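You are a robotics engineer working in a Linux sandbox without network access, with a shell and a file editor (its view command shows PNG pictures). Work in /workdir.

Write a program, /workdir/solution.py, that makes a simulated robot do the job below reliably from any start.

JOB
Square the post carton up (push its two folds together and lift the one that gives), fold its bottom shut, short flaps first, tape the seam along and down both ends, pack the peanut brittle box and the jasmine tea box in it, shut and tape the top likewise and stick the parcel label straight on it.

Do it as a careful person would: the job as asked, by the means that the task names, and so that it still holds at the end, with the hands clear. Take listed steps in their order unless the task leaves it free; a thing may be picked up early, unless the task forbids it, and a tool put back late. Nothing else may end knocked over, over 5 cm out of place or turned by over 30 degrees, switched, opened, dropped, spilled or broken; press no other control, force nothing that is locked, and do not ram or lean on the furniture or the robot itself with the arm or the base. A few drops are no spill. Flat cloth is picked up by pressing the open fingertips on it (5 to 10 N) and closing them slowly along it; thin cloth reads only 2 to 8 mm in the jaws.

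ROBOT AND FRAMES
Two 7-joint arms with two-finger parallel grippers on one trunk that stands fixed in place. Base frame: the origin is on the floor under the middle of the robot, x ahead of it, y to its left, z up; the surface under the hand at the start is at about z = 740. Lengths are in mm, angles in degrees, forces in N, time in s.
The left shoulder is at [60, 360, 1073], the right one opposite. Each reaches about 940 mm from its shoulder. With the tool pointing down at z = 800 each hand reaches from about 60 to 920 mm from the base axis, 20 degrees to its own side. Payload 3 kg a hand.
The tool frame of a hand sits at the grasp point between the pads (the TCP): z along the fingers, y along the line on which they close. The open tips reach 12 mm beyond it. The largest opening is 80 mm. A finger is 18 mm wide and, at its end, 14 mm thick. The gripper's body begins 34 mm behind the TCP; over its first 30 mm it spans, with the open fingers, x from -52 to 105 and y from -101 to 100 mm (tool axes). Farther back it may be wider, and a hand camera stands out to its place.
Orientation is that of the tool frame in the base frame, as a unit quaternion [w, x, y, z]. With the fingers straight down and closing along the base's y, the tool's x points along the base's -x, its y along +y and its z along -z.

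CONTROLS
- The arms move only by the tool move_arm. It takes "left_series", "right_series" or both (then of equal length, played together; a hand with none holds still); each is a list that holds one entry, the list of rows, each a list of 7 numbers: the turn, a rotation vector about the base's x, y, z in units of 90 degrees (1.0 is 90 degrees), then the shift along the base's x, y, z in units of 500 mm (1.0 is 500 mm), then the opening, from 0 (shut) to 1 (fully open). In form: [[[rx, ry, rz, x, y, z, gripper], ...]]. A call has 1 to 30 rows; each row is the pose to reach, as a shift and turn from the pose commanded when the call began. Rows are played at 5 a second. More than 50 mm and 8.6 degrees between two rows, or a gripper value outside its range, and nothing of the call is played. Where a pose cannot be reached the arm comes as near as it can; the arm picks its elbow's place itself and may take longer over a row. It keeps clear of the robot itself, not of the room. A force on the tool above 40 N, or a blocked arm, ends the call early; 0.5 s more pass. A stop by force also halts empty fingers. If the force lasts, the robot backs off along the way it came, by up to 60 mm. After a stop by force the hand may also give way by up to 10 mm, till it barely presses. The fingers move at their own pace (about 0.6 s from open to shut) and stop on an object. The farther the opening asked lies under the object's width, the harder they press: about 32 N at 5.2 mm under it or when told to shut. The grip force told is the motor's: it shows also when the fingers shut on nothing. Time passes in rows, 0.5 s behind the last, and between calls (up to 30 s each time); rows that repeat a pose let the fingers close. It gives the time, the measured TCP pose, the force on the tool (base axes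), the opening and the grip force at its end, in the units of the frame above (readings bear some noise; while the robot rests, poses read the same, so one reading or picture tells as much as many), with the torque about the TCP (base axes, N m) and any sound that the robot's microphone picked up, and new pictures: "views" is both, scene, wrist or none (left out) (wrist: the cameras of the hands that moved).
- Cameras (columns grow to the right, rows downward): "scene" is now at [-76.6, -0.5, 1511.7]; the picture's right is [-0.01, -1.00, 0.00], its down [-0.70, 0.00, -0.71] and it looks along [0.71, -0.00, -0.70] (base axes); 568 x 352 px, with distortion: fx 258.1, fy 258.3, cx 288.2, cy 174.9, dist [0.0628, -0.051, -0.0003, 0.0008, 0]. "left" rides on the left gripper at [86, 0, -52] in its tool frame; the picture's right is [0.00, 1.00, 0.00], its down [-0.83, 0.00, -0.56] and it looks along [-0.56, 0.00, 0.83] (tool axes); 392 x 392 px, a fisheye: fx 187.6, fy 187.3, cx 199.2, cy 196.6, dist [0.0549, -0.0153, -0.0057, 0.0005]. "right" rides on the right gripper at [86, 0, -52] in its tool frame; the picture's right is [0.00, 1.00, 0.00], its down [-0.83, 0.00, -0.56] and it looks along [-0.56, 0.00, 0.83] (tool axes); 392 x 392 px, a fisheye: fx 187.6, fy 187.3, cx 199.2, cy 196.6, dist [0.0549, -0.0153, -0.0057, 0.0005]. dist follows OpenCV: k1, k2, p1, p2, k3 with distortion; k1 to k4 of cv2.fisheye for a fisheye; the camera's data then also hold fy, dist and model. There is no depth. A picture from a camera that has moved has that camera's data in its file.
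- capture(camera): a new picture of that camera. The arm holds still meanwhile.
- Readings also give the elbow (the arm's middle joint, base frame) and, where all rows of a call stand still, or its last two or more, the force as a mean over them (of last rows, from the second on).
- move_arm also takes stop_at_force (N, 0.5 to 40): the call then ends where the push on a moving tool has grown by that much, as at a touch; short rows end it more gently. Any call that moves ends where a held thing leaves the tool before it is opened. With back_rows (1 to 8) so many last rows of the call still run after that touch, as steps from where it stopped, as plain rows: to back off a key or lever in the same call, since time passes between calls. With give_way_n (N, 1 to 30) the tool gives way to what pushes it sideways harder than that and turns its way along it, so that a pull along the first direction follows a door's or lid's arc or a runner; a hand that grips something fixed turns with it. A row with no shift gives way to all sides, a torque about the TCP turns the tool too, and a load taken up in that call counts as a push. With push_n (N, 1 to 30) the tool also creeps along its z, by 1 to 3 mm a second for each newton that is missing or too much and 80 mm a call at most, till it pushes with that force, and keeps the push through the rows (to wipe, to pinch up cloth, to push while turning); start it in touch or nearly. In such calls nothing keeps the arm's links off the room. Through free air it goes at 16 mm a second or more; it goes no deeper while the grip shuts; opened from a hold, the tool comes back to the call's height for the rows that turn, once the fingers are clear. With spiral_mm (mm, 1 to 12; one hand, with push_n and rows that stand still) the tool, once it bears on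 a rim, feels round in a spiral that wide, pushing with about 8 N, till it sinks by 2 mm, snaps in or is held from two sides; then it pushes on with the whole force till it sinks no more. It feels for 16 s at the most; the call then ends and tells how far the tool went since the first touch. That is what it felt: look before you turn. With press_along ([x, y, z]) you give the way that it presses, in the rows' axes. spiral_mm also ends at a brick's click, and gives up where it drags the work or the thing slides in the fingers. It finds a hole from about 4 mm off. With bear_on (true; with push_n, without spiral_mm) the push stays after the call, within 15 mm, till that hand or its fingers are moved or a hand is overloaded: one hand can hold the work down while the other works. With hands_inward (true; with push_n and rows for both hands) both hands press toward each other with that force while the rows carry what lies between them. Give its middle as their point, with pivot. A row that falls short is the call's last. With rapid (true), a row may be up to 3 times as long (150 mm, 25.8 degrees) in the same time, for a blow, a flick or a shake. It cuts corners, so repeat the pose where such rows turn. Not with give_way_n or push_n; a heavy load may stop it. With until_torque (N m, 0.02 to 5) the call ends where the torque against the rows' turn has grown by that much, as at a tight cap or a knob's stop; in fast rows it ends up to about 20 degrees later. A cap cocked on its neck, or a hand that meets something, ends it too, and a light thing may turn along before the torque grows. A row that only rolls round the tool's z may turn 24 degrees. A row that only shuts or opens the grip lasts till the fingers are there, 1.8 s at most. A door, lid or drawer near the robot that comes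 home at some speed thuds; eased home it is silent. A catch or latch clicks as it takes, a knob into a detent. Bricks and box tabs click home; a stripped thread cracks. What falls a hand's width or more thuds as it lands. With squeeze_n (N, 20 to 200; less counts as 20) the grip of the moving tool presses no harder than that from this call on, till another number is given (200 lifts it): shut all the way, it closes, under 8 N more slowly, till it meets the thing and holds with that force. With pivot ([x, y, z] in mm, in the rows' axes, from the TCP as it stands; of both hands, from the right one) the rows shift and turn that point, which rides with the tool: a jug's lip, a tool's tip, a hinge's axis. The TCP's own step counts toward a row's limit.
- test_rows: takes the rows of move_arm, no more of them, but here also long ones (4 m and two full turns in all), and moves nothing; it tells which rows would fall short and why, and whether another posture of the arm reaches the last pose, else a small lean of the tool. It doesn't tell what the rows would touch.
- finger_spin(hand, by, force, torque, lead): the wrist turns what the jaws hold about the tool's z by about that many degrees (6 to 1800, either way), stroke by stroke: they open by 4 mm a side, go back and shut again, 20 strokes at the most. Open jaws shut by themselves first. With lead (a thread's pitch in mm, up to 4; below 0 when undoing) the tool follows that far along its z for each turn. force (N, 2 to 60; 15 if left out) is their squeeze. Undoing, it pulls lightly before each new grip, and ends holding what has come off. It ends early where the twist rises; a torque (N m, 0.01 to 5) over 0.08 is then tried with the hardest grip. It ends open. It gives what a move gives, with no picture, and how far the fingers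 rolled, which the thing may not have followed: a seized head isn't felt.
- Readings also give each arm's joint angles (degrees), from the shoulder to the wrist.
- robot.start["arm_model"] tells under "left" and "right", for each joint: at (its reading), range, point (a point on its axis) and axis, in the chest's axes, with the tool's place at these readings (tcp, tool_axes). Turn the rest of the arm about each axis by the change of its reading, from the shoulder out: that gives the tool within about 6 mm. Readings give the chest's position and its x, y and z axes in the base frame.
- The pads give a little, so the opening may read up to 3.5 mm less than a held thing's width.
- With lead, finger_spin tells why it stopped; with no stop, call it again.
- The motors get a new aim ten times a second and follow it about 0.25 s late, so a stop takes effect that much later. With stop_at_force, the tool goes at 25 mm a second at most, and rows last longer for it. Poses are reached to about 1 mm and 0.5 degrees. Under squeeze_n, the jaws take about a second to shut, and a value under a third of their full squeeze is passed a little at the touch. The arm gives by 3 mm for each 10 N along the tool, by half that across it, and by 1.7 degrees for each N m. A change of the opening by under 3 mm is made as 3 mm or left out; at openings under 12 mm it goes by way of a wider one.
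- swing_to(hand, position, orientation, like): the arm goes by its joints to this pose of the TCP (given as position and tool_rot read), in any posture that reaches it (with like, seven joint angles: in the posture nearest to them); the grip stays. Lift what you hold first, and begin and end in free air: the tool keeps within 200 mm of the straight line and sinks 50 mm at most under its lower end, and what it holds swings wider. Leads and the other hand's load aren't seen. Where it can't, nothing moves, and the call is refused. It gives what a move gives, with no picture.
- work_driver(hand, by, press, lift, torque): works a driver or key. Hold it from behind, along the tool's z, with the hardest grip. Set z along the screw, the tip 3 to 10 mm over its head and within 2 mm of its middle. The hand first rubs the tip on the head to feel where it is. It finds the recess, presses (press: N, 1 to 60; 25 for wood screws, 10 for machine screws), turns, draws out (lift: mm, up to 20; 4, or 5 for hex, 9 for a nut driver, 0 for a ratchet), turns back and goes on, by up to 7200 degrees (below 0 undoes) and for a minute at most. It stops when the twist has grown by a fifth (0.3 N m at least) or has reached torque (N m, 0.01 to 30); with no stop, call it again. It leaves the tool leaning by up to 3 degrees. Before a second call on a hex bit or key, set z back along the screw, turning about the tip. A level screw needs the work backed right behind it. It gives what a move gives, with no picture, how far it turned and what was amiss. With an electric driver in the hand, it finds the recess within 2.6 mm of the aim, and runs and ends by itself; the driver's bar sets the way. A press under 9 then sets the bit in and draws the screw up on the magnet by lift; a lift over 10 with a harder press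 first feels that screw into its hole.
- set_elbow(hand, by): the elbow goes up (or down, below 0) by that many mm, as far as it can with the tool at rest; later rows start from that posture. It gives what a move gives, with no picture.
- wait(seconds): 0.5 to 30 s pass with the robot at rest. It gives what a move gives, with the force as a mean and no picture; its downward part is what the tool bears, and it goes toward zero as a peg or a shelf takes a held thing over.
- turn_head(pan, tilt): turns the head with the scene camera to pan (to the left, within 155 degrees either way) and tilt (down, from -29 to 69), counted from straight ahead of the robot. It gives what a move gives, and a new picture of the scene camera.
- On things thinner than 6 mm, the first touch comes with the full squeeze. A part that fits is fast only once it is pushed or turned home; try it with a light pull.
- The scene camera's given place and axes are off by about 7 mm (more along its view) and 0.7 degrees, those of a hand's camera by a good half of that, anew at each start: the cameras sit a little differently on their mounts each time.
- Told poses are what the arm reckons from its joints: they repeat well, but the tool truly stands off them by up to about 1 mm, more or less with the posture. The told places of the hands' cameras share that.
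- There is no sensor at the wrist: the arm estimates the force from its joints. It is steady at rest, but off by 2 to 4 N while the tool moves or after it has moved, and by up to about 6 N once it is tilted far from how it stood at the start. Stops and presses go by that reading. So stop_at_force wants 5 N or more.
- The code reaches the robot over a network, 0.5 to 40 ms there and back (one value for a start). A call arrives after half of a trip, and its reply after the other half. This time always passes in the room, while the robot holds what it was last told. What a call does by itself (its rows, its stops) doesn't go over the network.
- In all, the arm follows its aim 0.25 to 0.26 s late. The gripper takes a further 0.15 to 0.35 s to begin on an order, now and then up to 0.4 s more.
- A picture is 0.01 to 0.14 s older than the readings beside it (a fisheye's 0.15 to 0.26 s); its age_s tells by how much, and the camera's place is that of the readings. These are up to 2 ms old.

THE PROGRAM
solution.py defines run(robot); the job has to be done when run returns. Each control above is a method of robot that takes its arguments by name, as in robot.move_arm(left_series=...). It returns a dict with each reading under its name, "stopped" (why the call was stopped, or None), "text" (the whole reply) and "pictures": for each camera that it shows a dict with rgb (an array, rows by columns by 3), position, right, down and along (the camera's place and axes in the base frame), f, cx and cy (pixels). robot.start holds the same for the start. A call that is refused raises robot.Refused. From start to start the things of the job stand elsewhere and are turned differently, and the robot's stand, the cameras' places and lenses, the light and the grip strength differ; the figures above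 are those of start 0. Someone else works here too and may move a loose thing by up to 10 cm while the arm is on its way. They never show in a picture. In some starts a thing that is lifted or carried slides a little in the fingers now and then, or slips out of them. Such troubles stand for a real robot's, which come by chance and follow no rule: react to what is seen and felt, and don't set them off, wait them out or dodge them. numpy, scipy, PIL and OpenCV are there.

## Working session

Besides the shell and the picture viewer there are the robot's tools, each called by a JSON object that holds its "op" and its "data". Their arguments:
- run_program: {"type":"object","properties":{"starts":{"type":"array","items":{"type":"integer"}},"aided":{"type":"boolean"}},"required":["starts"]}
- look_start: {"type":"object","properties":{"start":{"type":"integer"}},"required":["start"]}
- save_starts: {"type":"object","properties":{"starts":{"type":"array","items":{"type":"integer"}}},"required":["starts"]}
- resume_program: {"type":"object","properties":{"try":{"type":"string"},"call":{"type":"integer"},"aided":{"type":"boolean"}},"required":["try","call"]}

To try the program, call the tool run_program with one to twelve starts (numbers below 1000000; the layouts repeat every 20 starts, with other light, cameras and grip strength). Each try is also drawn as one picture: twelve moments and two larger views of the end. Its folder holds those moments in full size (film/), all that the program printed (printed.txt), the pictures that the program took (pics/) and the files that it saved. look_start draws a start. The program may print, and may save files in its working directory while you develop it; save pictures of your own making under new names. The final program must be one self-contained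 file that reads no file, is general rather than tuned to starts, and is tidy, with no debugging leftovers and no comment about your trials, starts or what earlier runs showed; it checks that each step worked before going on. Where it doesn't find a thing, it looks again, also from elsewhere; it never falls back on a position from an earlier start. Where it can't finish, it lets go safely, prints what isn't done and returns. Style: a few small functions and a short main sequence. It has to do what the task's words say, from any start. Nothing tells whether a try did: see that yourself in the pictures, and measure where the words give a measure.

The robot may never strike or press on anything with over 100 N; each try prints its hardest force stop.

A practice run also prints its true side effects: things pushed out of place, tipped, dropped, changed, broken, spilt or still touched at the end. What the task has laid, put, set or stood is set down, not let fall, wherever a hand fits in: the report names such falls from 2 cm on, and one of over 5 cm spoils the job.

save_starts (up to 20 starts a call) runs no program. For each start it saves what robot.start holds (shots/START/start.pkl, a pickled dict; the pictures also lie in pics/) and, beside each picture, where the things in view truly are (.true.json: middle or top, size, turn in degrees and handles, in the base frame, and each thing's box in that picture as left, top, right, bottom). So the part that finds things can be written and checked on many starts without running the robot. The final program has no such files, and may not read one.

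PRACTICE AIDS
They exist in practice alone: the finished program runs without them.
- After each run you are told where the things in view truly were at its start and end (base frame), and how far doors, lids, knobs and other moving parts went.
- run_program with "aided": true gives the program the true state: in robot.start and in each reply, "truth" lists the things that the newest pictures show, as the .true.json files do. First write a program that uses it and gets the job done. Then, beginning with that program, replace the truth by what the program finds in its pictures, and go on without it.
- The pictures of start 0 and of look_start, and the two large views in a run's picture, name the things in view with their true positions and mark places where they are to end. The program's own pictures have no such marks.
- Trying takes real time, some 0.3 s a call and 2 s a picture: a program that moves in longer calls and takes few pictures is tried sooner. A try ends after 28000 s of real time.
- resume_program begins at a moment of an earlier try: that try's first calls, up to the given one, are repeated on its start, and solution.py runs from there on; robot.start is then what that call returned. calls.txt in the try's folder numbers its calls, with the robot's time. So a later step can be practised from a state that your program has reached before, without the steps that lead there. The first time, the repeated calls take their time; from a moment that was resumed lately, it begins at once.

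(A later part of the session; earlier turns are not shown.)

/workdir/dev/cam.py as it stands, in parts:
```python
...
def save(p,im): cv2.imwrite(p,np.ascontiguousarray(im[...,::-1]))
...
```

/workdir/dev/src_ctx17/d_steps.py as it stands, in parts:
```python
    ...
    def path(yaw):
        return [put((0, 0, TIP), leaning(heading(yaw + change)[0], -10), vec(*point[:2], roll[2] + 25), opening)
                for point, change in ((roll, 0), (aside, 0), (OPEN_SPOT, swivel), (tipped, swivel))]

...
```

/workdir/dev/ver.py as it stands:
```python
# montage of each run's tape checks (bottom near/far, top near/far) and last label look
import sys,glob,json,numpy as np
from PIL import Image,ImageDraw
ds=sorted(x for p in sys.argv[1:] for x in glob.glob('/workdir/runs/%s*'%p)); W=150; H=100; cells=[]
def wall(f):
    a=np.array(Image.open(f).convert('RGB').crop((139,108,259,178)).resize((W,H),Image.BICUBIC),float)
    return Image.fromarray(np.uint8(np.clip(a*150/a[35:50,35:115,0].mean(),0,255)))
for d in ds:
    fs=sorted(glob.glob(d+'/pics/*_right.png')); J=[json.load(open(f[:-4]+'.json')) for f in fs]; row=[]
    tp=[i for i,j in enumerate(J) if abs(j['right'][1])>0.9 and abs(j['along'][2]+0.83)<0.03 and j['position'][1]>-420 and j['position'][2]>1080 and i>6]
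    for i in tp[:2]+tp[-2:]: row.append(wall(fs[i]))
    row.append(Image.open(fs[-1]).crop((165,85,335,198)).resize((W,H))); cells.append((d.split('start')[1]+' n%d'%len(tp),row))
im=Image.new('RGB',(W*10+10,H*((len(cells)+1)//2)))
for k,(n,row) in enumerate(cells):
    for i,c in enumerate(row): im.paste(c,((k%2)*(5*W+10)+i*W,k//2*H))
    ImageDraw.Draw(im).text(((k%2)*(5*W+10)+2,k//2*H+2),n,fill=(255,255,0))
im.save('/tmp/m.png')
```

{"op": "run_program", "data": {"starts": [500,523,547,568,590,612,634,655,677,698], "aided": false}}

```text
start 500: the program ran to its end; ended at 1274 s after 629 calls; force stops 0; side effects: none; picture: runs/161_start500/film.png
truly, at the start (base frame, mm): peanut brittle box middle [680.0, 133.0, 758.0], turned 58.0 degrees; post carton inside top [662.0, -85.0, 818.0], turned -101.0 degrees; jasmine tea box middle [794.0, 287.0, 760.0], turned 18.0 degrees; parcel label middle [789.0, 157.0, 815.0], turned -81.0 degrees; post carton back bottom flap middle [591.0, -224.0, 751.0], turned to 0.0 degrees (shut 90.0, open 0.0); post carton back wall middle [678.0, -240.0, 751.0], turned to 178.0 degrees (shut 90.0, open 0.0); post carton back top flap middle [766.0, -256.0, 751.0], turned to 0.0 degrees (shut 90.0, open 0.0); post carton front bottom flap middle [618.0, -76.0, 742.0], turned to 0.0 degrees (shut 90.0, open 0.0); post carton left bottom flap middle [629.0, -43.0, 748.0], turned to 0.0 degrees (shut 90.0, open 0.0); post carton left wall middle [712.0, -58.0, 748.0], turned to 2.0 degrees (shut 90.0, open 0.0); post carton front top flap middle [793.0, -109.0, 742.0], turned to 0.0 degrees (shut 90.0, open 0.0); post carton left top flap middle [796.0, -74.0, 748.0], turned to 0.0 degrees (shut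 90.0, open 0.0); label feeder middle [815.0, 161.0, 777.0], turned -81.0 degrees; red tape gun middle [716.0, -524.0, 769.0], turned 5.0 degrees; leaflet middle [951.0, -163.0, 873.0], turned -102.0 degrees
truly, at the end (base frame, mm): post carton middle [612.0, -314.0, 792.0], turned -172.0 degrees; parcel label middle [595.0, -210.0, 845.0], turned -82.0 degrees; post carton right top flap middle [529.0, -248.0, 839.0], turned to 89.8 degrees (shut 90.0, open 0.0)
truly, parts that move: post carton back bottom flap turns from 90 (shut) to 0 (open) degrees: 0 at the start, -2.1 to 90.3 on the way, 90 at the end; post carton back wall turns from 90 (shut) to 0 (open) degrees: 178 at the start, 47 to 178 on the way, 90.3 at the end; post carton back top flap turns from 90 (shut) to 0 (open) degrees: 0 at the start, -60.4 to 90.3 on the way, 90.1 at the end; post carton front bottom flap turns from 90 (shut) to 0 (open) degrees: 0 at the start, -1.5 to 90.3 on the way, 90 at the end; post carton left bottom flap turns from 90 (shut) to 0 (open) degrees: 0 at the start, 0 to 122.1 on the way, 89.7 at the end; post carton left wall turns from 90 (shut) to 0 (open) degrees: 2 at the start, 2 to 133 on the way, 89.7 at the end; post carton front top flap turns from 90 (shut) to 0 (open) degrees: 0 at the start, -62.5 to 90.3 on the way, 90.1 at the end; post carton left top flap turns from 90 (shut) to 0 (open) degrees: 0 at the start, 0 to 122.8 on the way, 89.8 at the end
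Backing off: stopped in row 9 (left hand): the held thing left the tool; the commanded pose is now the measured one
Backing off: stopped in row 7 (left hand): the force on the tool changed by as much as was asked; the commanded pose now lies on the row's line, as far along as the tool got

start 523: the program ran to its end; ended at 1271 s after 650 calls; force stops 0; side effects: none; picture: runs/161_start523/film.png
truly, at the start (base frame, mm): post carton middle [612.0, -150.0, 742.0], turned -78.0 degrees; peanut brittle box middle [528.0, 64.0, 758.0], turned -20.0 degrees; post carton inside top [568.0, -160.0, 818.0], turned -78.0 degrees; jasmine tea box middle [608.0, 281.0, 760.0], turned -131.0 degrees; parcel label middle [679.0, 101.0, 815.0], turned -113.0 degrees; post carton back bottom flap middle [557.0, -316.0, 751.0], turned to 0.0 degrees (shut 90.0, open 0.0); post carton back wall middle [644.0, -297.0, 751.0], turned to 178.0 degrees (shut 90.0, open 0.0); label feeder middle [703.0, 91.0, 777.0], turned -113.0 degrees; post carton front bottom flap middle [525.0, -169.0, 742.0], turned to 0.0 degrees (shut 90.0, open 0.0); post carton left bottom flap middle [521.0, -134.0, 748.0], turned to 0.0 degrees (shut 90.0, open 0.0); post carton back top flap middle [730.0, -278.0, 751.0], turned to 0.0 degrees (shut 90.0, open 0.0); post carton left wall middle [604.0, -116.0, 748.0], turned to 2.0 degrees (shut 90.0, open 0.0); post carton front top flap middle [699.0, -132.0, 742.0], turned to 0.0 degrees (shut 90.0, open 0.0); post carton left top flap middle [687.0, -98.0, 748.0], turned to 0.0 degrees (shut 90.0, open 0.0); red tape gun middle [639.0, -573.0, 769.0], turned 0.0 degrees
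truly, at the end (base frame, mm): post carton middle [617.0, -314.0, 792.0], turned -173.0 degrees; parcel label middle [605.0, -209.0, 845.0], turned -83.0 degrees; post carton right top flap middle [534.0, -247.0, 839.0], turned to 89.8 degrees (shut 90.0, open 0.0)
truly, parts that move: post carton back bottom flap turns from 90 (shut) to 0 (open) degrees: 0 at the start, -2.1 to 90.3 on the way, 90 at the end; post carton back wall turns from 90 (shut) to 0 (open) degrees: 178 at the start, 47.2 to 178 on the way, 90.2 at the end; post carton front bottom flap turns from 90 (shut) to 0 (open) degrees: 0 at the start, -1.5 to 90.3 on the way, 90 at the end; post carton left bottom flap turns from 90 (shut) to 0 (open) degrees: 0 at the start, 0 to 119.6 on the way, 89.7 at the end; post carton back top flap turns from 90 (shut) to 0 (open) degrees: 0 at the start, -61 to 90.3 on the way, 90.1 at the end; post carton left wall turns from 90 (shut) to 0 (open) degrees: 2 at the start, 2 to 132.8 on the way, 89.8 at the end; post carton front top flap turns from 90 (shut) to 0 (open) degrees: 0 at the start, -61.6 to 90.3 on the way, 90.1 at the end; post carton left top flap turns from 90 (shut) to 0 (open) degrees: 0 at the start, -0.1 to 121.6 on the way, 89.8 at the end
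Backing off: stopped in row 18 (right hand): the held thing left the tool; the commanded pose is now the measured one

start 547: the program ran to its end; ended at 1255 s after 635 calls; force stops 0; side effects: none; picture: runs/161_start547/film.png
truly, at the start (base frame, mm): post carton middle [584.0, -109.0, 742.0], turned -74.0 degrees; peanut brittle box middle [597.0, 151.0, 758.0], turned -131.0 degrees; post carton inside top [541.0, -121.0, 818.0], turned -74.0 degrees; jasmine tea box middle [573.0, 309.0, 760.0], turned 90.0 degrees; parcel label middle [772.0, 175.0, 815.0], turned -118.0 degrees; post carton back wall middle [624.0, -253.0, 751.0], turned to 178.0 degrees (shut 90.0, open 0.0); post carton back bottom flap middle [539.0, -277.0, 751.0], turned to 0.0 degrees (shut 90.0, open 0.0); post carton back top flap middle [710.0, -230.0, 751.0], turned to 0.0 degrees (shut 90.0, open 0.0); post carton left wall middle [575.0, -75.0, 748.0], turned to 2.0 degrees (shut 90.0, open 0.0); post carton front bottom flap middle [499.0, -133.0, 742.0], turned to 0.0 degrees (shut 90.0, open 0.0); post carton front top flap middle [670.0, -85.0, 742.0], turned to 0.0 degrees (shut 90.0, open 0.0); post carton left bottom flap middle [493.0, -98.0, 748.0], turned to 0.0 degrees (shut 90.0, open 0.0); post carton left top flap middle [657.0, -52.0, 748.0], turned to 0.0 degrees (shut 90.0, open 0.0); label feeder middle [795.0, 163.0, 777.0], turned -118.0 degrees; red tape gun middle [705.0, -451.0, 769.0], turned 7.0 degrees
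truly, at the end (base frame, mm): post carton middle [619.0, -316.0, 792.0], turned -173.0 degrees; parcel label middle [611.0, -211.0, 845.0], turned -83.0 degrees; post carton right top flap middle [537.0, -248.0, 839.0], turned to 89.8 degrees (shut 90.0, open 0.0)
truly, parts that move: post carton back wall turns from 90 (shut) to 0 (open) degrees: 178 at the start, 46.8 to 178 on the way, 90.2 at the end; post carton back bottom flap turns from 90 (shut) to 0 (open) degrees: 0 at the start, -2.1 to 90.3 on the way, 90 at the end; post carton back top flap turns from 90 (shut) to 0 (open) degrees: 0 at the start, -60.6 to 90.3 on the way, 90.2 at the end; post carton left wall turns from 90 (shut) to 0 (open) degrees: 2 at the start, 2 to 133.2 on the way, 89.8 at the end; post carton front bottom flap turns from 90 (shut) to 0 (open) degrees: 0 at the start, -1.5 to 90.3 on the way, 90 at the end; post carton front top flap turns from 90 (shut) to 0 (open) degrees: 0 at the start, -62.5 to 90.3 on the way, 90.1 at the end; post carton left bottom flap turns from 90 (shut) to 0 (open) degrees: 0 at the start, 0 to 122.9 on the way, 89.7 at the end; post carton left top flap turns from 90 (shut) to 0 (open) degrees: 0 at the start, 0 to 121.6 on the way, 89.8 at the end
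Backing off: stopped in row 5 (right hand): the held thing left the tool; the commanded pose is now the measured one

start 568: the program ran to its end; ended at 1116 s after 544 calls; force stops 0; side effects: none; picture: runs/161_start568/film.png
truly, at the start (base frame, mm): post carton middle [569.0, -179.0, 742.0], turned -102.0 degrees; peanut brittle box middle [481.0, 60.0, 758.0], turned -27.0 degrees; post carton inside top [526.0, -170.0, 818.0], turned -102.0 degrees; jasmine tea box middle [609.0, 204.0, 760.0], turned -36.0 degrees; parcel label middle [742.0, 23.0, 815.0], turned -89.0 degrees; post carton back top flap middle [625.0, -344.0, 751.0], turned to 0.0 degrees (shut 90.0, open 0.0); post carton back wall middle [538.0, -325.0, 751.0], turned to 178.0 degrees (shut 90.0, open 0.0); post carton front top flap middle [656.0, -197.0, 742.0], turned to 0.0 degrees (shut 90.0, open 0.0); post carton left top flap middle [660.0, -162.0, 748.0], turned to 0.0 degrees (shut 90.0, open 0.0); post carton back bottom flap middle [451.0, -307.0, 751.0], turned to 0.0 degrees (shut 90.0, open 0.0); post carton left wall middle [577.0, -144.0, 748.0], turned to 2.0 degrees (shut 90.0, open 0.0); post carton front bottom flap middle [483.0, -160.0, 742.0], turned to 0.0 degrees (shut 90.0, open 0.0); post carton left bottom flap middle [494.0, -127.0, 748.0], turned to 0.0 degrees (shut 90.0, open 0.0); red tape gun middle [729.0, -556.0, 769.0], turned -2.0 degrees; label feeder middle [768.0, 23.0, 777.0], turned -89.0 degrees; leaflet middle [964.0, -192.0, 873.0], turned -93.0 degrees
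truly, at the end (base frame, mm): post carton middle [608.0, -316.0, 792.0], turned -171.0 degrees; parcel label middle [594.0, -211.0, 845.0], turned -82.0 degrees; post carton right top flap middle [523.0, -251.0, 839.0], turned to 89.8 degrees (shut 90.0, open 0.0)
truly, parts that move: post carton back top flap turns from 90 (shut) to 0 (open) degrees: 0 at the start, -60.8 to 90.3 on the way, 90.1 at the end; post carton back wall turns from 90 (shut) to 0 (open) degrees: 178 at the start, 46.9 to 178 on the way, 90.3 at the end; post carton front top flap turns from 90 (shut) to 0 (open) degrees: 0 at the start, -62.5 to 90.3 on the way, 90.1 at the end; post carton left top flap turns from 90 (shut) to 0 (open) degrees: 0 at the start, 0 to 121.3 on the way, 89.8 at the end; post carton back bottom flap turns from 90 (shut) to 0 (open) degrees: 0 at the start, -2.1 to 90.3 on the way, 90 at the end; post carton left wall turns from 90 (shut) to 0 (open) degrees: 2 at the start, 2 to 133.1 on the way, 89.7 at the end; post carton front bottom flap turns from 90 (shut) to 0 (open) degrees: 0 at the start, -1.5 to 90.3 on the way, 90 at the end; post carton left bottom flap turns from 90 (shut) to 0 (open) degrees: 0 at the start, 0 to 122.9 on the way, 89.7 at the end

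start 590: the program ran to its end; ended at 1113 s after 552 calls; force stops 0; side effects: none; picture: runs/161_start590/film.png
truly, at the start (base frame, mm): post carton middle [528.0, -133.0, 742.0], turned -62.0 degrees; peanut brittle box middle [540.0, 50.0, 758.0], turned 6.0 degrees; post carton inside top [489.0, -154.0, 818.0], turned -62.0 degrees; jasmine tea box middle [542.0, 150.0, 760.0], turned 55.0 degrees; parcel label middle [688.0, 23.0, 815.0], turned -94.0 degrees; post carton front bottom flap middle [450.0, -175.0, 742.0], turned to 0.0 degrees (shut 90.0, open 0.0); post carton left bottom flap middle [437.0, -142.0, 748.0], turned to 0.0 degrees (shut 90.0, open 0.0); post carton back bottom flap middle [521.0, -307.0, 751.0], turned to 0.0 degrees (shut 90.0, open 0.0); post carton left wall middle [511.0, -102.0, 748.0], turned to 2.0 degrees (shut 90.0, open 0.0); post carton back wall middle [599.0, -265.0, 751.0], turned to 178.0 degrees (shut 90.0, open 0.0); post carton front top flap middle [606.0, -91.0, 742.0], turned to 0.0 degrees (shut 90.0, open 0.0); post carton left top flap middle [586.0, -62.0, 748.0], turned to 0.0 degrees (shut 90.0, open 0.0); post carton back top flap middle [677.0, -222.0, 751.0], turned to 0.0 degrees (shut 90.0, open 0.0); label feeder middle [713.0, 21.0, 777.0], turned -94.0 degrees; red tape gun middle [613.0, -559.0, 769.0], turned 0.0 degrees
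truly, at the end (base frame, mm): post carton middle [614.0, -314.0, 792.0], turned -172.0 degrees; parcel label middle [598.0, -210.0, 845.0], turned -82.0 degrees; red tape gun middle [615.0, -561.0, 769.0], turned 0.0 degrees; post carton right top flap middle [530.0, -248.0, 839.0], turned to 89.9 degrees (shut 90.0, open 0.0)
truly, parts that move: post carton front bottom flap turns from 90 (shut) to 0 (open) degrees: 0 at the start, -1.5 to 90.3 on the way, 90 at the end; post carton left bottom flap turns from 90 (shut) to 0 (open) degrees: 0 at the start, 0 to 122.3 on the way, 89.7 at the end; post carton back bottom flap turns from 90 (shut) to 0 (open) degrees: 0 at the start, -2.1 to 90.3 on the way, 90 at the end; post carton left wall turns from 90 (shut) to 0 (open) degrees: 2 at the start, 2 to 132.9 on the way, 89.8 at the end; post carton back wall turns from 90 (shut) to 0 (open) degrees: 178 at the start, 47.1 to 178 on the way, 90.2 at the end; post carton front top flap turns from 90 (shut) to 0 (open) degrees: 0 at the start, -63.1 to 90.3 on the way, 90.1 at the end; post carton left top flap turns from 90 (shut) to 0 (open) degrees: 0 at the start, 0 to 122.3 on the way, 89.8 at the end; post carton back top flap turns from 90 (shut) to 0 (open) degrees: 0 at the start, -60.7 to 90.3 on the way, 90.2 at the end

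start 612: the program ran to its end; ended at 1400 s after 705 calls; force stops 0; side effects: none; picture: runs/161_start612/film.png
truly, at the start (base frame, mm): post carton middle [607.0, -178.0, 742.0], turned -95.0 degrees; peanut brittle box middle [595.0, 42.0, 758.0], turned 167.0 degrees; post carton inside top [563.0, -174.0, 818.0], turned -95.0 degrees; jasmine tea box middle [639.0, 143.0, 760.0], turned 43.0 degrees; parcel label middle [785.0, 123.0, 815.0], turned -80.0 degrees; post carton back bottom flap middle [506.0, -319.0, 751.0], turned to 0.0 degrees (shut 90.0, open 0.0); post carton back wall middle [594.0, -327.0, 751.0], turned to 178.0 degrees (shut 90.0, open 0.0); post carton front bottom flap middle [519.0, -170.0, 742.0], turned to 0.0 degrees (shut 90.0, open 0.0); post carton left bottom flap middle [526.0, -135.0, 748.0], turned to 0.0 degrees (shut 90.0, open 0.0); label feeder middle [811.0, 128.0, 777.0], turned -80.0 degrees; post carton left wall middle [610.0, -143.0, 748.0], turned to 2.0 degrees (shut 90.0, open 0.0); post carton back top flap middle [683.0, -335.0, 751.0], turned to 0.0 degrees (shut 90.0, open 0.0); post carton front top flap middle [696.0, -186.0, 742.0], turned to 0.0 degrees (shut 90.0, open 0.0); post carton left top flap middle [695.0, -150.0, 748.0], turned to 0.0 degrees (shut 90.0, open 0.0); red tape gun middle [682.0, -541.0, 769.0], turned 23.0 degrees
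truly, at the end (base frame, mm): post carton middle [612.0, -314.0, 792.0], turned -174.0 degrees; parcel label middle [604.0, -210.0, 845.0], turned -84.0 degrees; post carton right top flap middle [530.0, -246.0, 839.0], turned to 89.8 degrees (shut 90.0, open 0.0)
truly, parts that move: post carton back bottom flap turns from 90 (shut) to 0 (open) degrees: 0 at the start, -2.1 to 90.3 on the way, 90 at the end; post carton back wall turns from 90 (shut) to 0 (open) degrees: 178 at the start, 46.6 to 178 on the way, 90.2 at the end; post carton front bottom flap turns from 90 (shut) to 0 (open) degrees: 0 at the start, -1.5 to 90.3 on the way, 90 at the end; post carton left bottom flap turns from 90 (shut) to 0 (open) degrees: 0 at the start, 0 to 121.6 on the way, 89.7 at the end; post carton left wall turns from 90 (shut) to 0 (open) degrees: 2 at the start, 2 to 133.4 on the way, 89.8 at the end; post carton back top flap turns from 90 (shut) to 0 (open) degrees: 0 at the start, -61.4 to 90.3 on the way, 90.1 at the end; post carton front top flap turns from 90 (shut) to 0 (open) degrees: 0 at the start, -62.2 to 90.3 on the way, 90.1 at the end; post carton left top flap turns from 90 (shut) to 0 (open) degrees: 0 at the start, -0.3 to 123.2 on the way, 89.8 at the end
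Backing off: stopped in row 7 (right hand): the held thing left the tool; the commanded pose is now the measured one

start 634: the program ran to its end; ended at 1104 s after 542 calls; force stops 0; side effects: none; picture: runs/161_start634/film.png
truly, at the start (base frame, mm): post carton middle [592.0, -275.0, 742.0], turned -90.0 degrees; peanut brittle box middle [436.0, -30.0, 758.0], turned 89.0 degrees; post carton inside top [548.0, -275.0, 818.0], turned -90.0 degrees; jasmine tea box middle [548.0, 25.0, 760.0], turned -169.0 degrees; parcel label middle [667.0, -20.0, 815.0], turned -90.0 degrees; post carton back bottom flap middle [503.0, -425.0, 751.0], turned to 0.0 degrees (shut 90.0, open 0.0); post carton front bottom flap middle [503.0, -275.0, 742.0], turned to 0.0 degrees (shut 90.0, open 0.0); label feeder middle [693.0, -20.0, 777.0], turned -90.0 degrees; post carton back wall middle [592.0, -425.0, 751.0], turned to 178.0 degrees (shut 90.0, open 0.0); post carton left bottom flap middle [507.0, -240.0, 748.0], turned to 0.0 degrees (shut 90.0, open 0.0); post carton left wall middle [592.0, -240.0, 748.0], turned to 2.0 degrees (shut 90.0, open 0.0); post carton back top flap middle [681.0, -425.0, 751.0], turned to 0.0 degrees (shut 90.0, open 0.0); post carton front top flap middle [681.0, -275.0, 742.0], turned to 0.0 degrees (shut 90.0, open 0.0); post carton left top flap middle [677.0, -240.0, 748.0], turned to 0.0 degrees (shut 90.0, open 0.0); red tape gun middle [601.0, -686.0, 769.0], turned 10.0 degrees
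truly, at the end (base frame, mm): post carton middle [614.0, -314.0, 792.0], turned -174.0 degrees; parcel label middle [605.0, -208.0, 845.0], turned -83.0 degrees; red tape gun middle [602.0, -689.0, 769.0], turned 10.0 degrees; post carton right top flap middle [532.0, -246.0, 839.0], turned to 89.8 degrees (shut 90.0, open 0.0)
truly, parts that move: post carton back bottom flap turns from 90 (shut) to 0 (open) degrees: 0 at the start, -2.1 to 90.3 on the way, 90 at the end; post carton front bottom flap turns from 90 (shut) to 0 (open) degrees: 0 at the start, -1.5 to 90.3 on the way, 90 at the end; post carton back wall turns from 90 (shut) to 0 (open) degrees: 178 at the start, 46.7 to 178 on the way, 90.2 at the end; post carton left bottom flap turns from 90 (shut) to 0 (open) degrees: 0 at the start, 0 to 121.6 on the way, 89.7 at the end; post carton left wall turns from 90 (shut) to 0 (open) degrees: 2 at the start, 2 to 133.3 on the way, 89.8 at the end; post carton back top flap turns from 90 (shut) to 0 (open) degrees: 0 at the start, -60.5 to 90.3 on the way, 90.1 at the end; post carton front top flap turns from 90 (shut) to 0 (open) degrees: 0 at the start, -63 to 90.3 on the way, 90.2 at the end; post carton left top flap turns from 90 (shut) to 0 (open) degrees: 0 at the start, 0 to 123.6 on the way, 89.8 at the end

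start 655: the program ran to its end; ended at 1171 s after 558 calls; force stops 0; side effects: none; picture: runs/161_start655/film.png
truly, at the start (base frame, mm): post carton middle [632.0, -263.0, 742.0], turned -74.0 degrees; peanut brittle box middle [564.0, -52.0, 758.0], turned -21.0 degrees; post carton inside top [589.0, -276.0, 818.0], turned -74.0 degrees; jasmine tea box middle [552.0, 80.0, 760.0], turned 7.0 degrees; parcel label middle [728.0, -17.0, 815.0], turned -79.0 degrees; post carton left bottom flap middle [541.0, -253.0, 748.0], turned to 0.0 degrees (shut 90.0, open 0.0); post carton front bottom flap middle [547.0, -288.0, 742.0], turned to 0.0 degrees (shut 90.0, open 0.0); post carton left wall middle [622.0, -230.0, 748.0], turned to 2.0 degrees (shut 90.0, open 0.0); post carton back bottom flap middle [589.0, -432.0, 751.0], turned to 0.0 degrees (shut 90.0, open 0.0); label feeder middle [753.0, -13.0, 777.0], turned -79.0 degrees; post carton back wall middle [674.0, -407.0, 751.0], turned to 178.0 degrees (shut 90.0, open 0.0); post carton left top flap middle [704.0, -206.0, 748.0], turned to 0.0 degrees (shut 90.0, open 0.0); post carton front top flap middle [717.0, -238.0, 742.0], turned to 0.0 degrees (shut 90.0, open 0.0); post carton back top flap middle [759.0, -382.0, 751.0], turned to 0.0 degrees (shut 90.0, open 0.0)
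truly, at the end (base frame, mm): post carton middle [614.0, -314.0, 792.0], turned -174.0 degrees; parcel label middle [603.0, -210.0, 845.0], turned -83.0 degrees; post carton right top flap middle [531.0, -246.0, 839.0], turned to 89.8 degrees (shut 90.0, open 0.0)
truly, parts that move: post carton left bottom flap turns from 90 (shut) to 0 (open) degrees: 0 at the start, 0 to 120.1 on the way, 89.7 at the end; post carton front bottom flap turns from 90 (shut) to 0 (open) degrees: 0 at the start, -1.5 to 90.3 on the way, 90 at the end; post carton left wall turns from 90 (shut) to 0 (open) degrees: 2 at the start, 2 to 132.8 on the way, 89.8 at the end; post carton back bottom flap turns from 90 (shut) to 0 (open) degrees: 0 at the start, -2.1 to 90.3 on the way, 90 at the end; post carton back wall turns from 90 (shut) to 0 (open) degrees: 178 at the start, 47.2 to 178 on the way, 90.2 at the end; post carton left top flap turns from 90 (shut) to 0 (open) degrees: 0 at the start, 0 to 122.2 on the way, 89.8 at the end; post carton front top flap turns from 90 (shut) to 0 (open) degrees: 0 at the start, -62.4 to 90.3 on the way, 90.1 at the end; post carton back top flap turns from 90 (shut) to 0 (open) degrees: 0 at the start, -61 to 90.3 on the way, 90.1 at the end

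start 677: the program ran to its end; ended at 1188 s after 571 calls; force stops 0; side effects: none; picture: runs/161_start677/film.png
truly, at the start (base frame, mm): post carton middle [568.0, -318.0, 742.0], turned -92.0 degrees; peanut brittle box middle [529.0, -88.0, 758.0], turned -25.0 degrees; post carton inside top [523.0, -316.0, 818.0], turned -92.0 degrees; jasmine tea box middle [524.0, 17.0, 760.0], turned -83.0 degrees; parcel label middle [662.0, 17.0, 815.0], turned -69.0 degrees; post carton back bottom flap middle [473.0, -464.0, 751.0], turned to 0.0 degrees (shut 90.0, open 0.0); post carton back wall middle [562.0, -467.0, 751.0], turned to 178.0 degrees (shut 90.0, open 0.0); post carton front bottom flap middle [479.0, -314.0, 742.0], turned to 0.0 degrees (shut 90.0, open 0.0); post carton left bottom flap middle [484.0, -279.0, 748.0], turned to 0.0 degrees (shut 90.0, open 0.0); post carton left wall middle [569.0, -283.0, 748.0], turned to 2.0 degrees (shut 90.0, open 0.0); post carton back top flap middle [651.0, -471.0, 751.0], turned to 0.0 degrees (shut 90.0, open 0.0); label feeder middle [686.0, 26.0, 777.0], turned -69.0 degrees; post carton front top flap middle [657.0, -321.0, 742.0], turned to 0.0 degrees (shut 90.0, open 0.0); post carton left top flap middle [654.0, -286.0, 748.0], turned to 0.0 degrees (shut 90.0, open 0.0)
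truly, at the end (base frame, mm): post carton middle [617.0, -312.0, 792.0], turned -173.0 degrees; parcel label middle [609.0, -209.0, 845.0], turned -83.0 degrees
truly, parts that move: post carton back bottom flap turns from 90 (shut) to 0 (open) degrees: 0 at the start, -2.1 to 90.3 on the way, 90 at the end; post carton back wall turns from 90 (shut) to 0 (open) degrees: 178 at the start, 46.6 to 178 on the way, 90.2 at the end; post carton front bottom flap turns from 90 (shut) to 0 (open) degrees: 0 at the start, -1.5 to 90.3 on the way, 90 at the end; post carton left bottom flap turns from 90 (shut) to 0 (open) degrees: 0 at the start, 0 to 120.1 on the way, 89.7 at the end; post carton left wall turns from 90 (shut) to 0 (open) degrees: 2 at the start, 2 to 133.4 on the way, 89.8 at the end; post carton back top flap turns from 90 (shut) to 0 (open) degrees: 0 at the start, -60.9 to 90.3 on the way, 90.2 at the end; post carton front top flap turns from 90 (shut) to 0 (open) degrees: 0 at the start, -62.2 to 90.3 on the way, 90.1 at the end; post carton left top flap turns from 90 (shut) to 0 (open) degrees: 0 at the start, -0.3 to 123.2 on the way, 89.8 at the end

start 698: the program ran to its end; ended at 1126 s after 554 calls; force stops 0; side effects: none; picture: runs/161_start698/film.png
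truly, at the start (base frame, mm): post carton middle [620.0, -100.0, 742.0], turned -96.0 degrees; peanut brittle box middle [409.0, 51.0, 758.0], turned 112.0 degrees; post carton inside top [575.0, -95.0, 818.0], turned -96.0 degrees; jasmine tea box middle [398.0, 187.0, 760.0], turned -109.0 degrees; parcel label middle [532.0, 170.0, 815.0], turned -65.0 degrees; label feeder middle [555.0, 181.0, 777.0], turned -65.0 degrees; post carton back bottom flap middle [516.0, -240.0, 751.0], turned to 0.0 degrees (shut 90.0, open 0.0); post carton back wall middle [605.0, -249.0, 751.0], turned to 178.0 degrees (shut 90.0, open 0.0); post carton back top flap middle [693.0, -258.0, 751.0], turned to 0.0 degrees (shut 90.0, open 0.0); post carton left bottom flap middle [539.0, -56.0, 748.0], turned to 0.0 degrees (shut 90.0, open 0.0); post carton front bottom flap middle [531.0, -91.0, 742.0], turned to 0.0 degrees (shut 90.0, open 0.0); post carton left wall middle [623.0, -65.0, 748.0], turned to 2.0 degrees (shut 90.0, open 0.0); red tape gun middle [528.0, -521.0, 769.0], turned 5.0 degrees; post carton front top flap middle [708.0, -109.0, 742.0], turned to 0.0 degrees (shut 90.0, open 0.0); post carton left top flap middle [708.0, -73.0, 748.0], turned to 0.0 degrees (shut 90.0, open 0.0)
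truly, at the end (base frame, mm): post carton middle [605.0, -316.0, 792.0], turned -174.0 degrees; parcel label middle [598.0, -209.0, 845.0], turned -83.0 degrees; red tape gun middle [531.0, -522.0, 769.0], turned 5.0 degrees; label feeder middle [555.0, 181.0, 777.0], turned -65.0 degrees; post carton right top flap middle [524.0, -247.0, 839.0], turned to 89.8 degrees (shut 90.0, open 0.0)
truly, parts that move: post carton back bottom flap turns from 90 (shut) to 0 (open) degrees: 0 at the start, -2.1 to 90.3 on the way, 90 at the end; post carton back wall turns from 90 (shut) to 0 (open) degrees: 178 at the start, 47.1 to 178 on the way, 90.2 at the end; post carton back top flap turns from 90 (shut) to 0 (open) degrees: 0 at the start, -60.7 to 90.3 on the way, 90.1 at the end; post carton left bottom flap turns from 90 (shut) to 0 (open) degrees: 0 at the start, 0 to 121.1 on the way, 89.7 at the end; post carton front bottom flap turns from 90 (shut) to 0 (open) degrees: 0 at the start, -1.5 to 90.3 on the way, 90 at the end; post carton left wall turns from 90 (shut) to 0 (open) degrees: 2 at the start, 2 to 132.9 on the way, 89.8 at the end; post carton front top flap turns from 90 (shut) to 0 (open) degrees: 0 at the start, -62.8 to 90.3 on the way, 90.1 at the end; post carton left top flap turns from 90 (shut) to 0 (open) degrees: 0 at the start, -0.1 to 123.1 on the way, 89.8 at the end
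```

```bash
cd /workdir; python3 dev/ver.py 161; grep -l "Not done" runs/161_*/printed.txt; cmp solution.py runs/161_start698/solution.py && cmp solution.py runs/158_start300/solution.py && echo same; for s in 500 523 547 612; do echo $s $(grep wait runs/161_start$s/calls.txt); done; cat runs/15[89]_*/printed.txt runs/161_*/printed.txt | sed 's/in row [0-9]* //' | cut -c1-90 | sort | uniq -c
python3 - <<'E'
import glob,numpy as np,os
from PIL import Image,ImageDraw
ds=sorted(glob.glob('runs/161_*')); m=Image.open('/tmp/m.png')
im=Image.new('RGB',(1510,m.height+132+150)); im.paste(m,(0,0))
for k,d in enumerate(ds):
    best=None
    for f in sorted(glob.glob(d+'/pics/*_right.png'))[25:]:
        a=np.array(Image.open(f).convert('RGB'),float)[130:240,150:250]
        g=((a[...,1]>1.25*a[...,0])&(a[...,1]>1.1*a[...,2])&(a[...,1]>50)).sum()
        if best is None or g>best[0]: best=g,f
    c=Image.open(best[1]).convert('RGB').crop((100,95,300,271)).resize((150,132)); ImageDraw.Draw(c).text((2,2),d[-3:],fill=(255,255,0)); im.paste(c,(k*150,m.height))
i=0
for s,offs in (500,(-1,0,1,2)),(523,(0,2)),(547,(0,2)),(612,(0,1)):
    d='runs/161_start%d'%s
    L=[l.split() for l in open(d+'/calls.txt').read().strip().split('\n')]
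    w=[j for j,l in enumerate(L) if l[-1]=='wait'][0]
    n=sum(l[-1] in('capture','turn_head') for l in L[:w]); fs=sorted(glob.glob(d+'/pics/*.png'))[3:]
    for o in offs:
        c=Image.open(fs[n+o]).convert('RGB').resize((150,150)); ImageDraw.Draw(c).text((2,2),'%d %s'%(s,os.path.basename(fs[n+o])[:-4]),fill=(255,255,0)); im.paste(c,(i*150,m.height+132)); i+=1
im.save('/tmp/m4.png')
E
```

```text
same
500 310 637.6 s wait 329 667.4 s wait
523 427 874.2 s wait
547 505 1057.6 s wait
612 178 330.5 s wait
      4 Backing off: stopped (left hand): the force on the tool changed by as much as was asked; t
      3 Backing off: stopped (left hand): the held thing left the tool; the commanded pose is now 
      9 Backing off: stopped (right hand): the held thing left the tool; the commanded pose is now
      1 Backing off: the flat carton is not to be seen
      1 Backing off: the gun has slid in the fingers
      1 Backing off: the jasmine tea box is not between the fingers
```

View /tmp/m4.png

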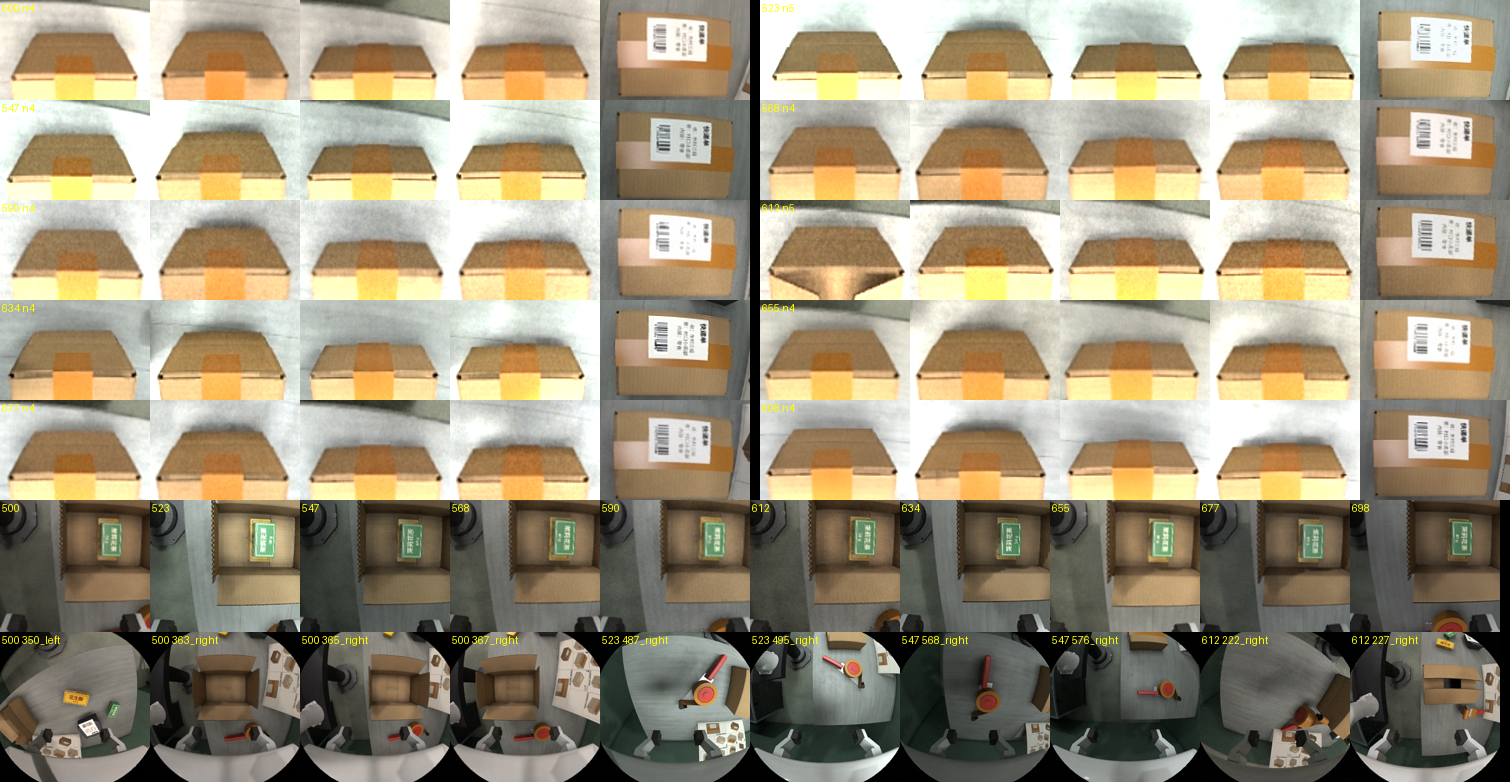

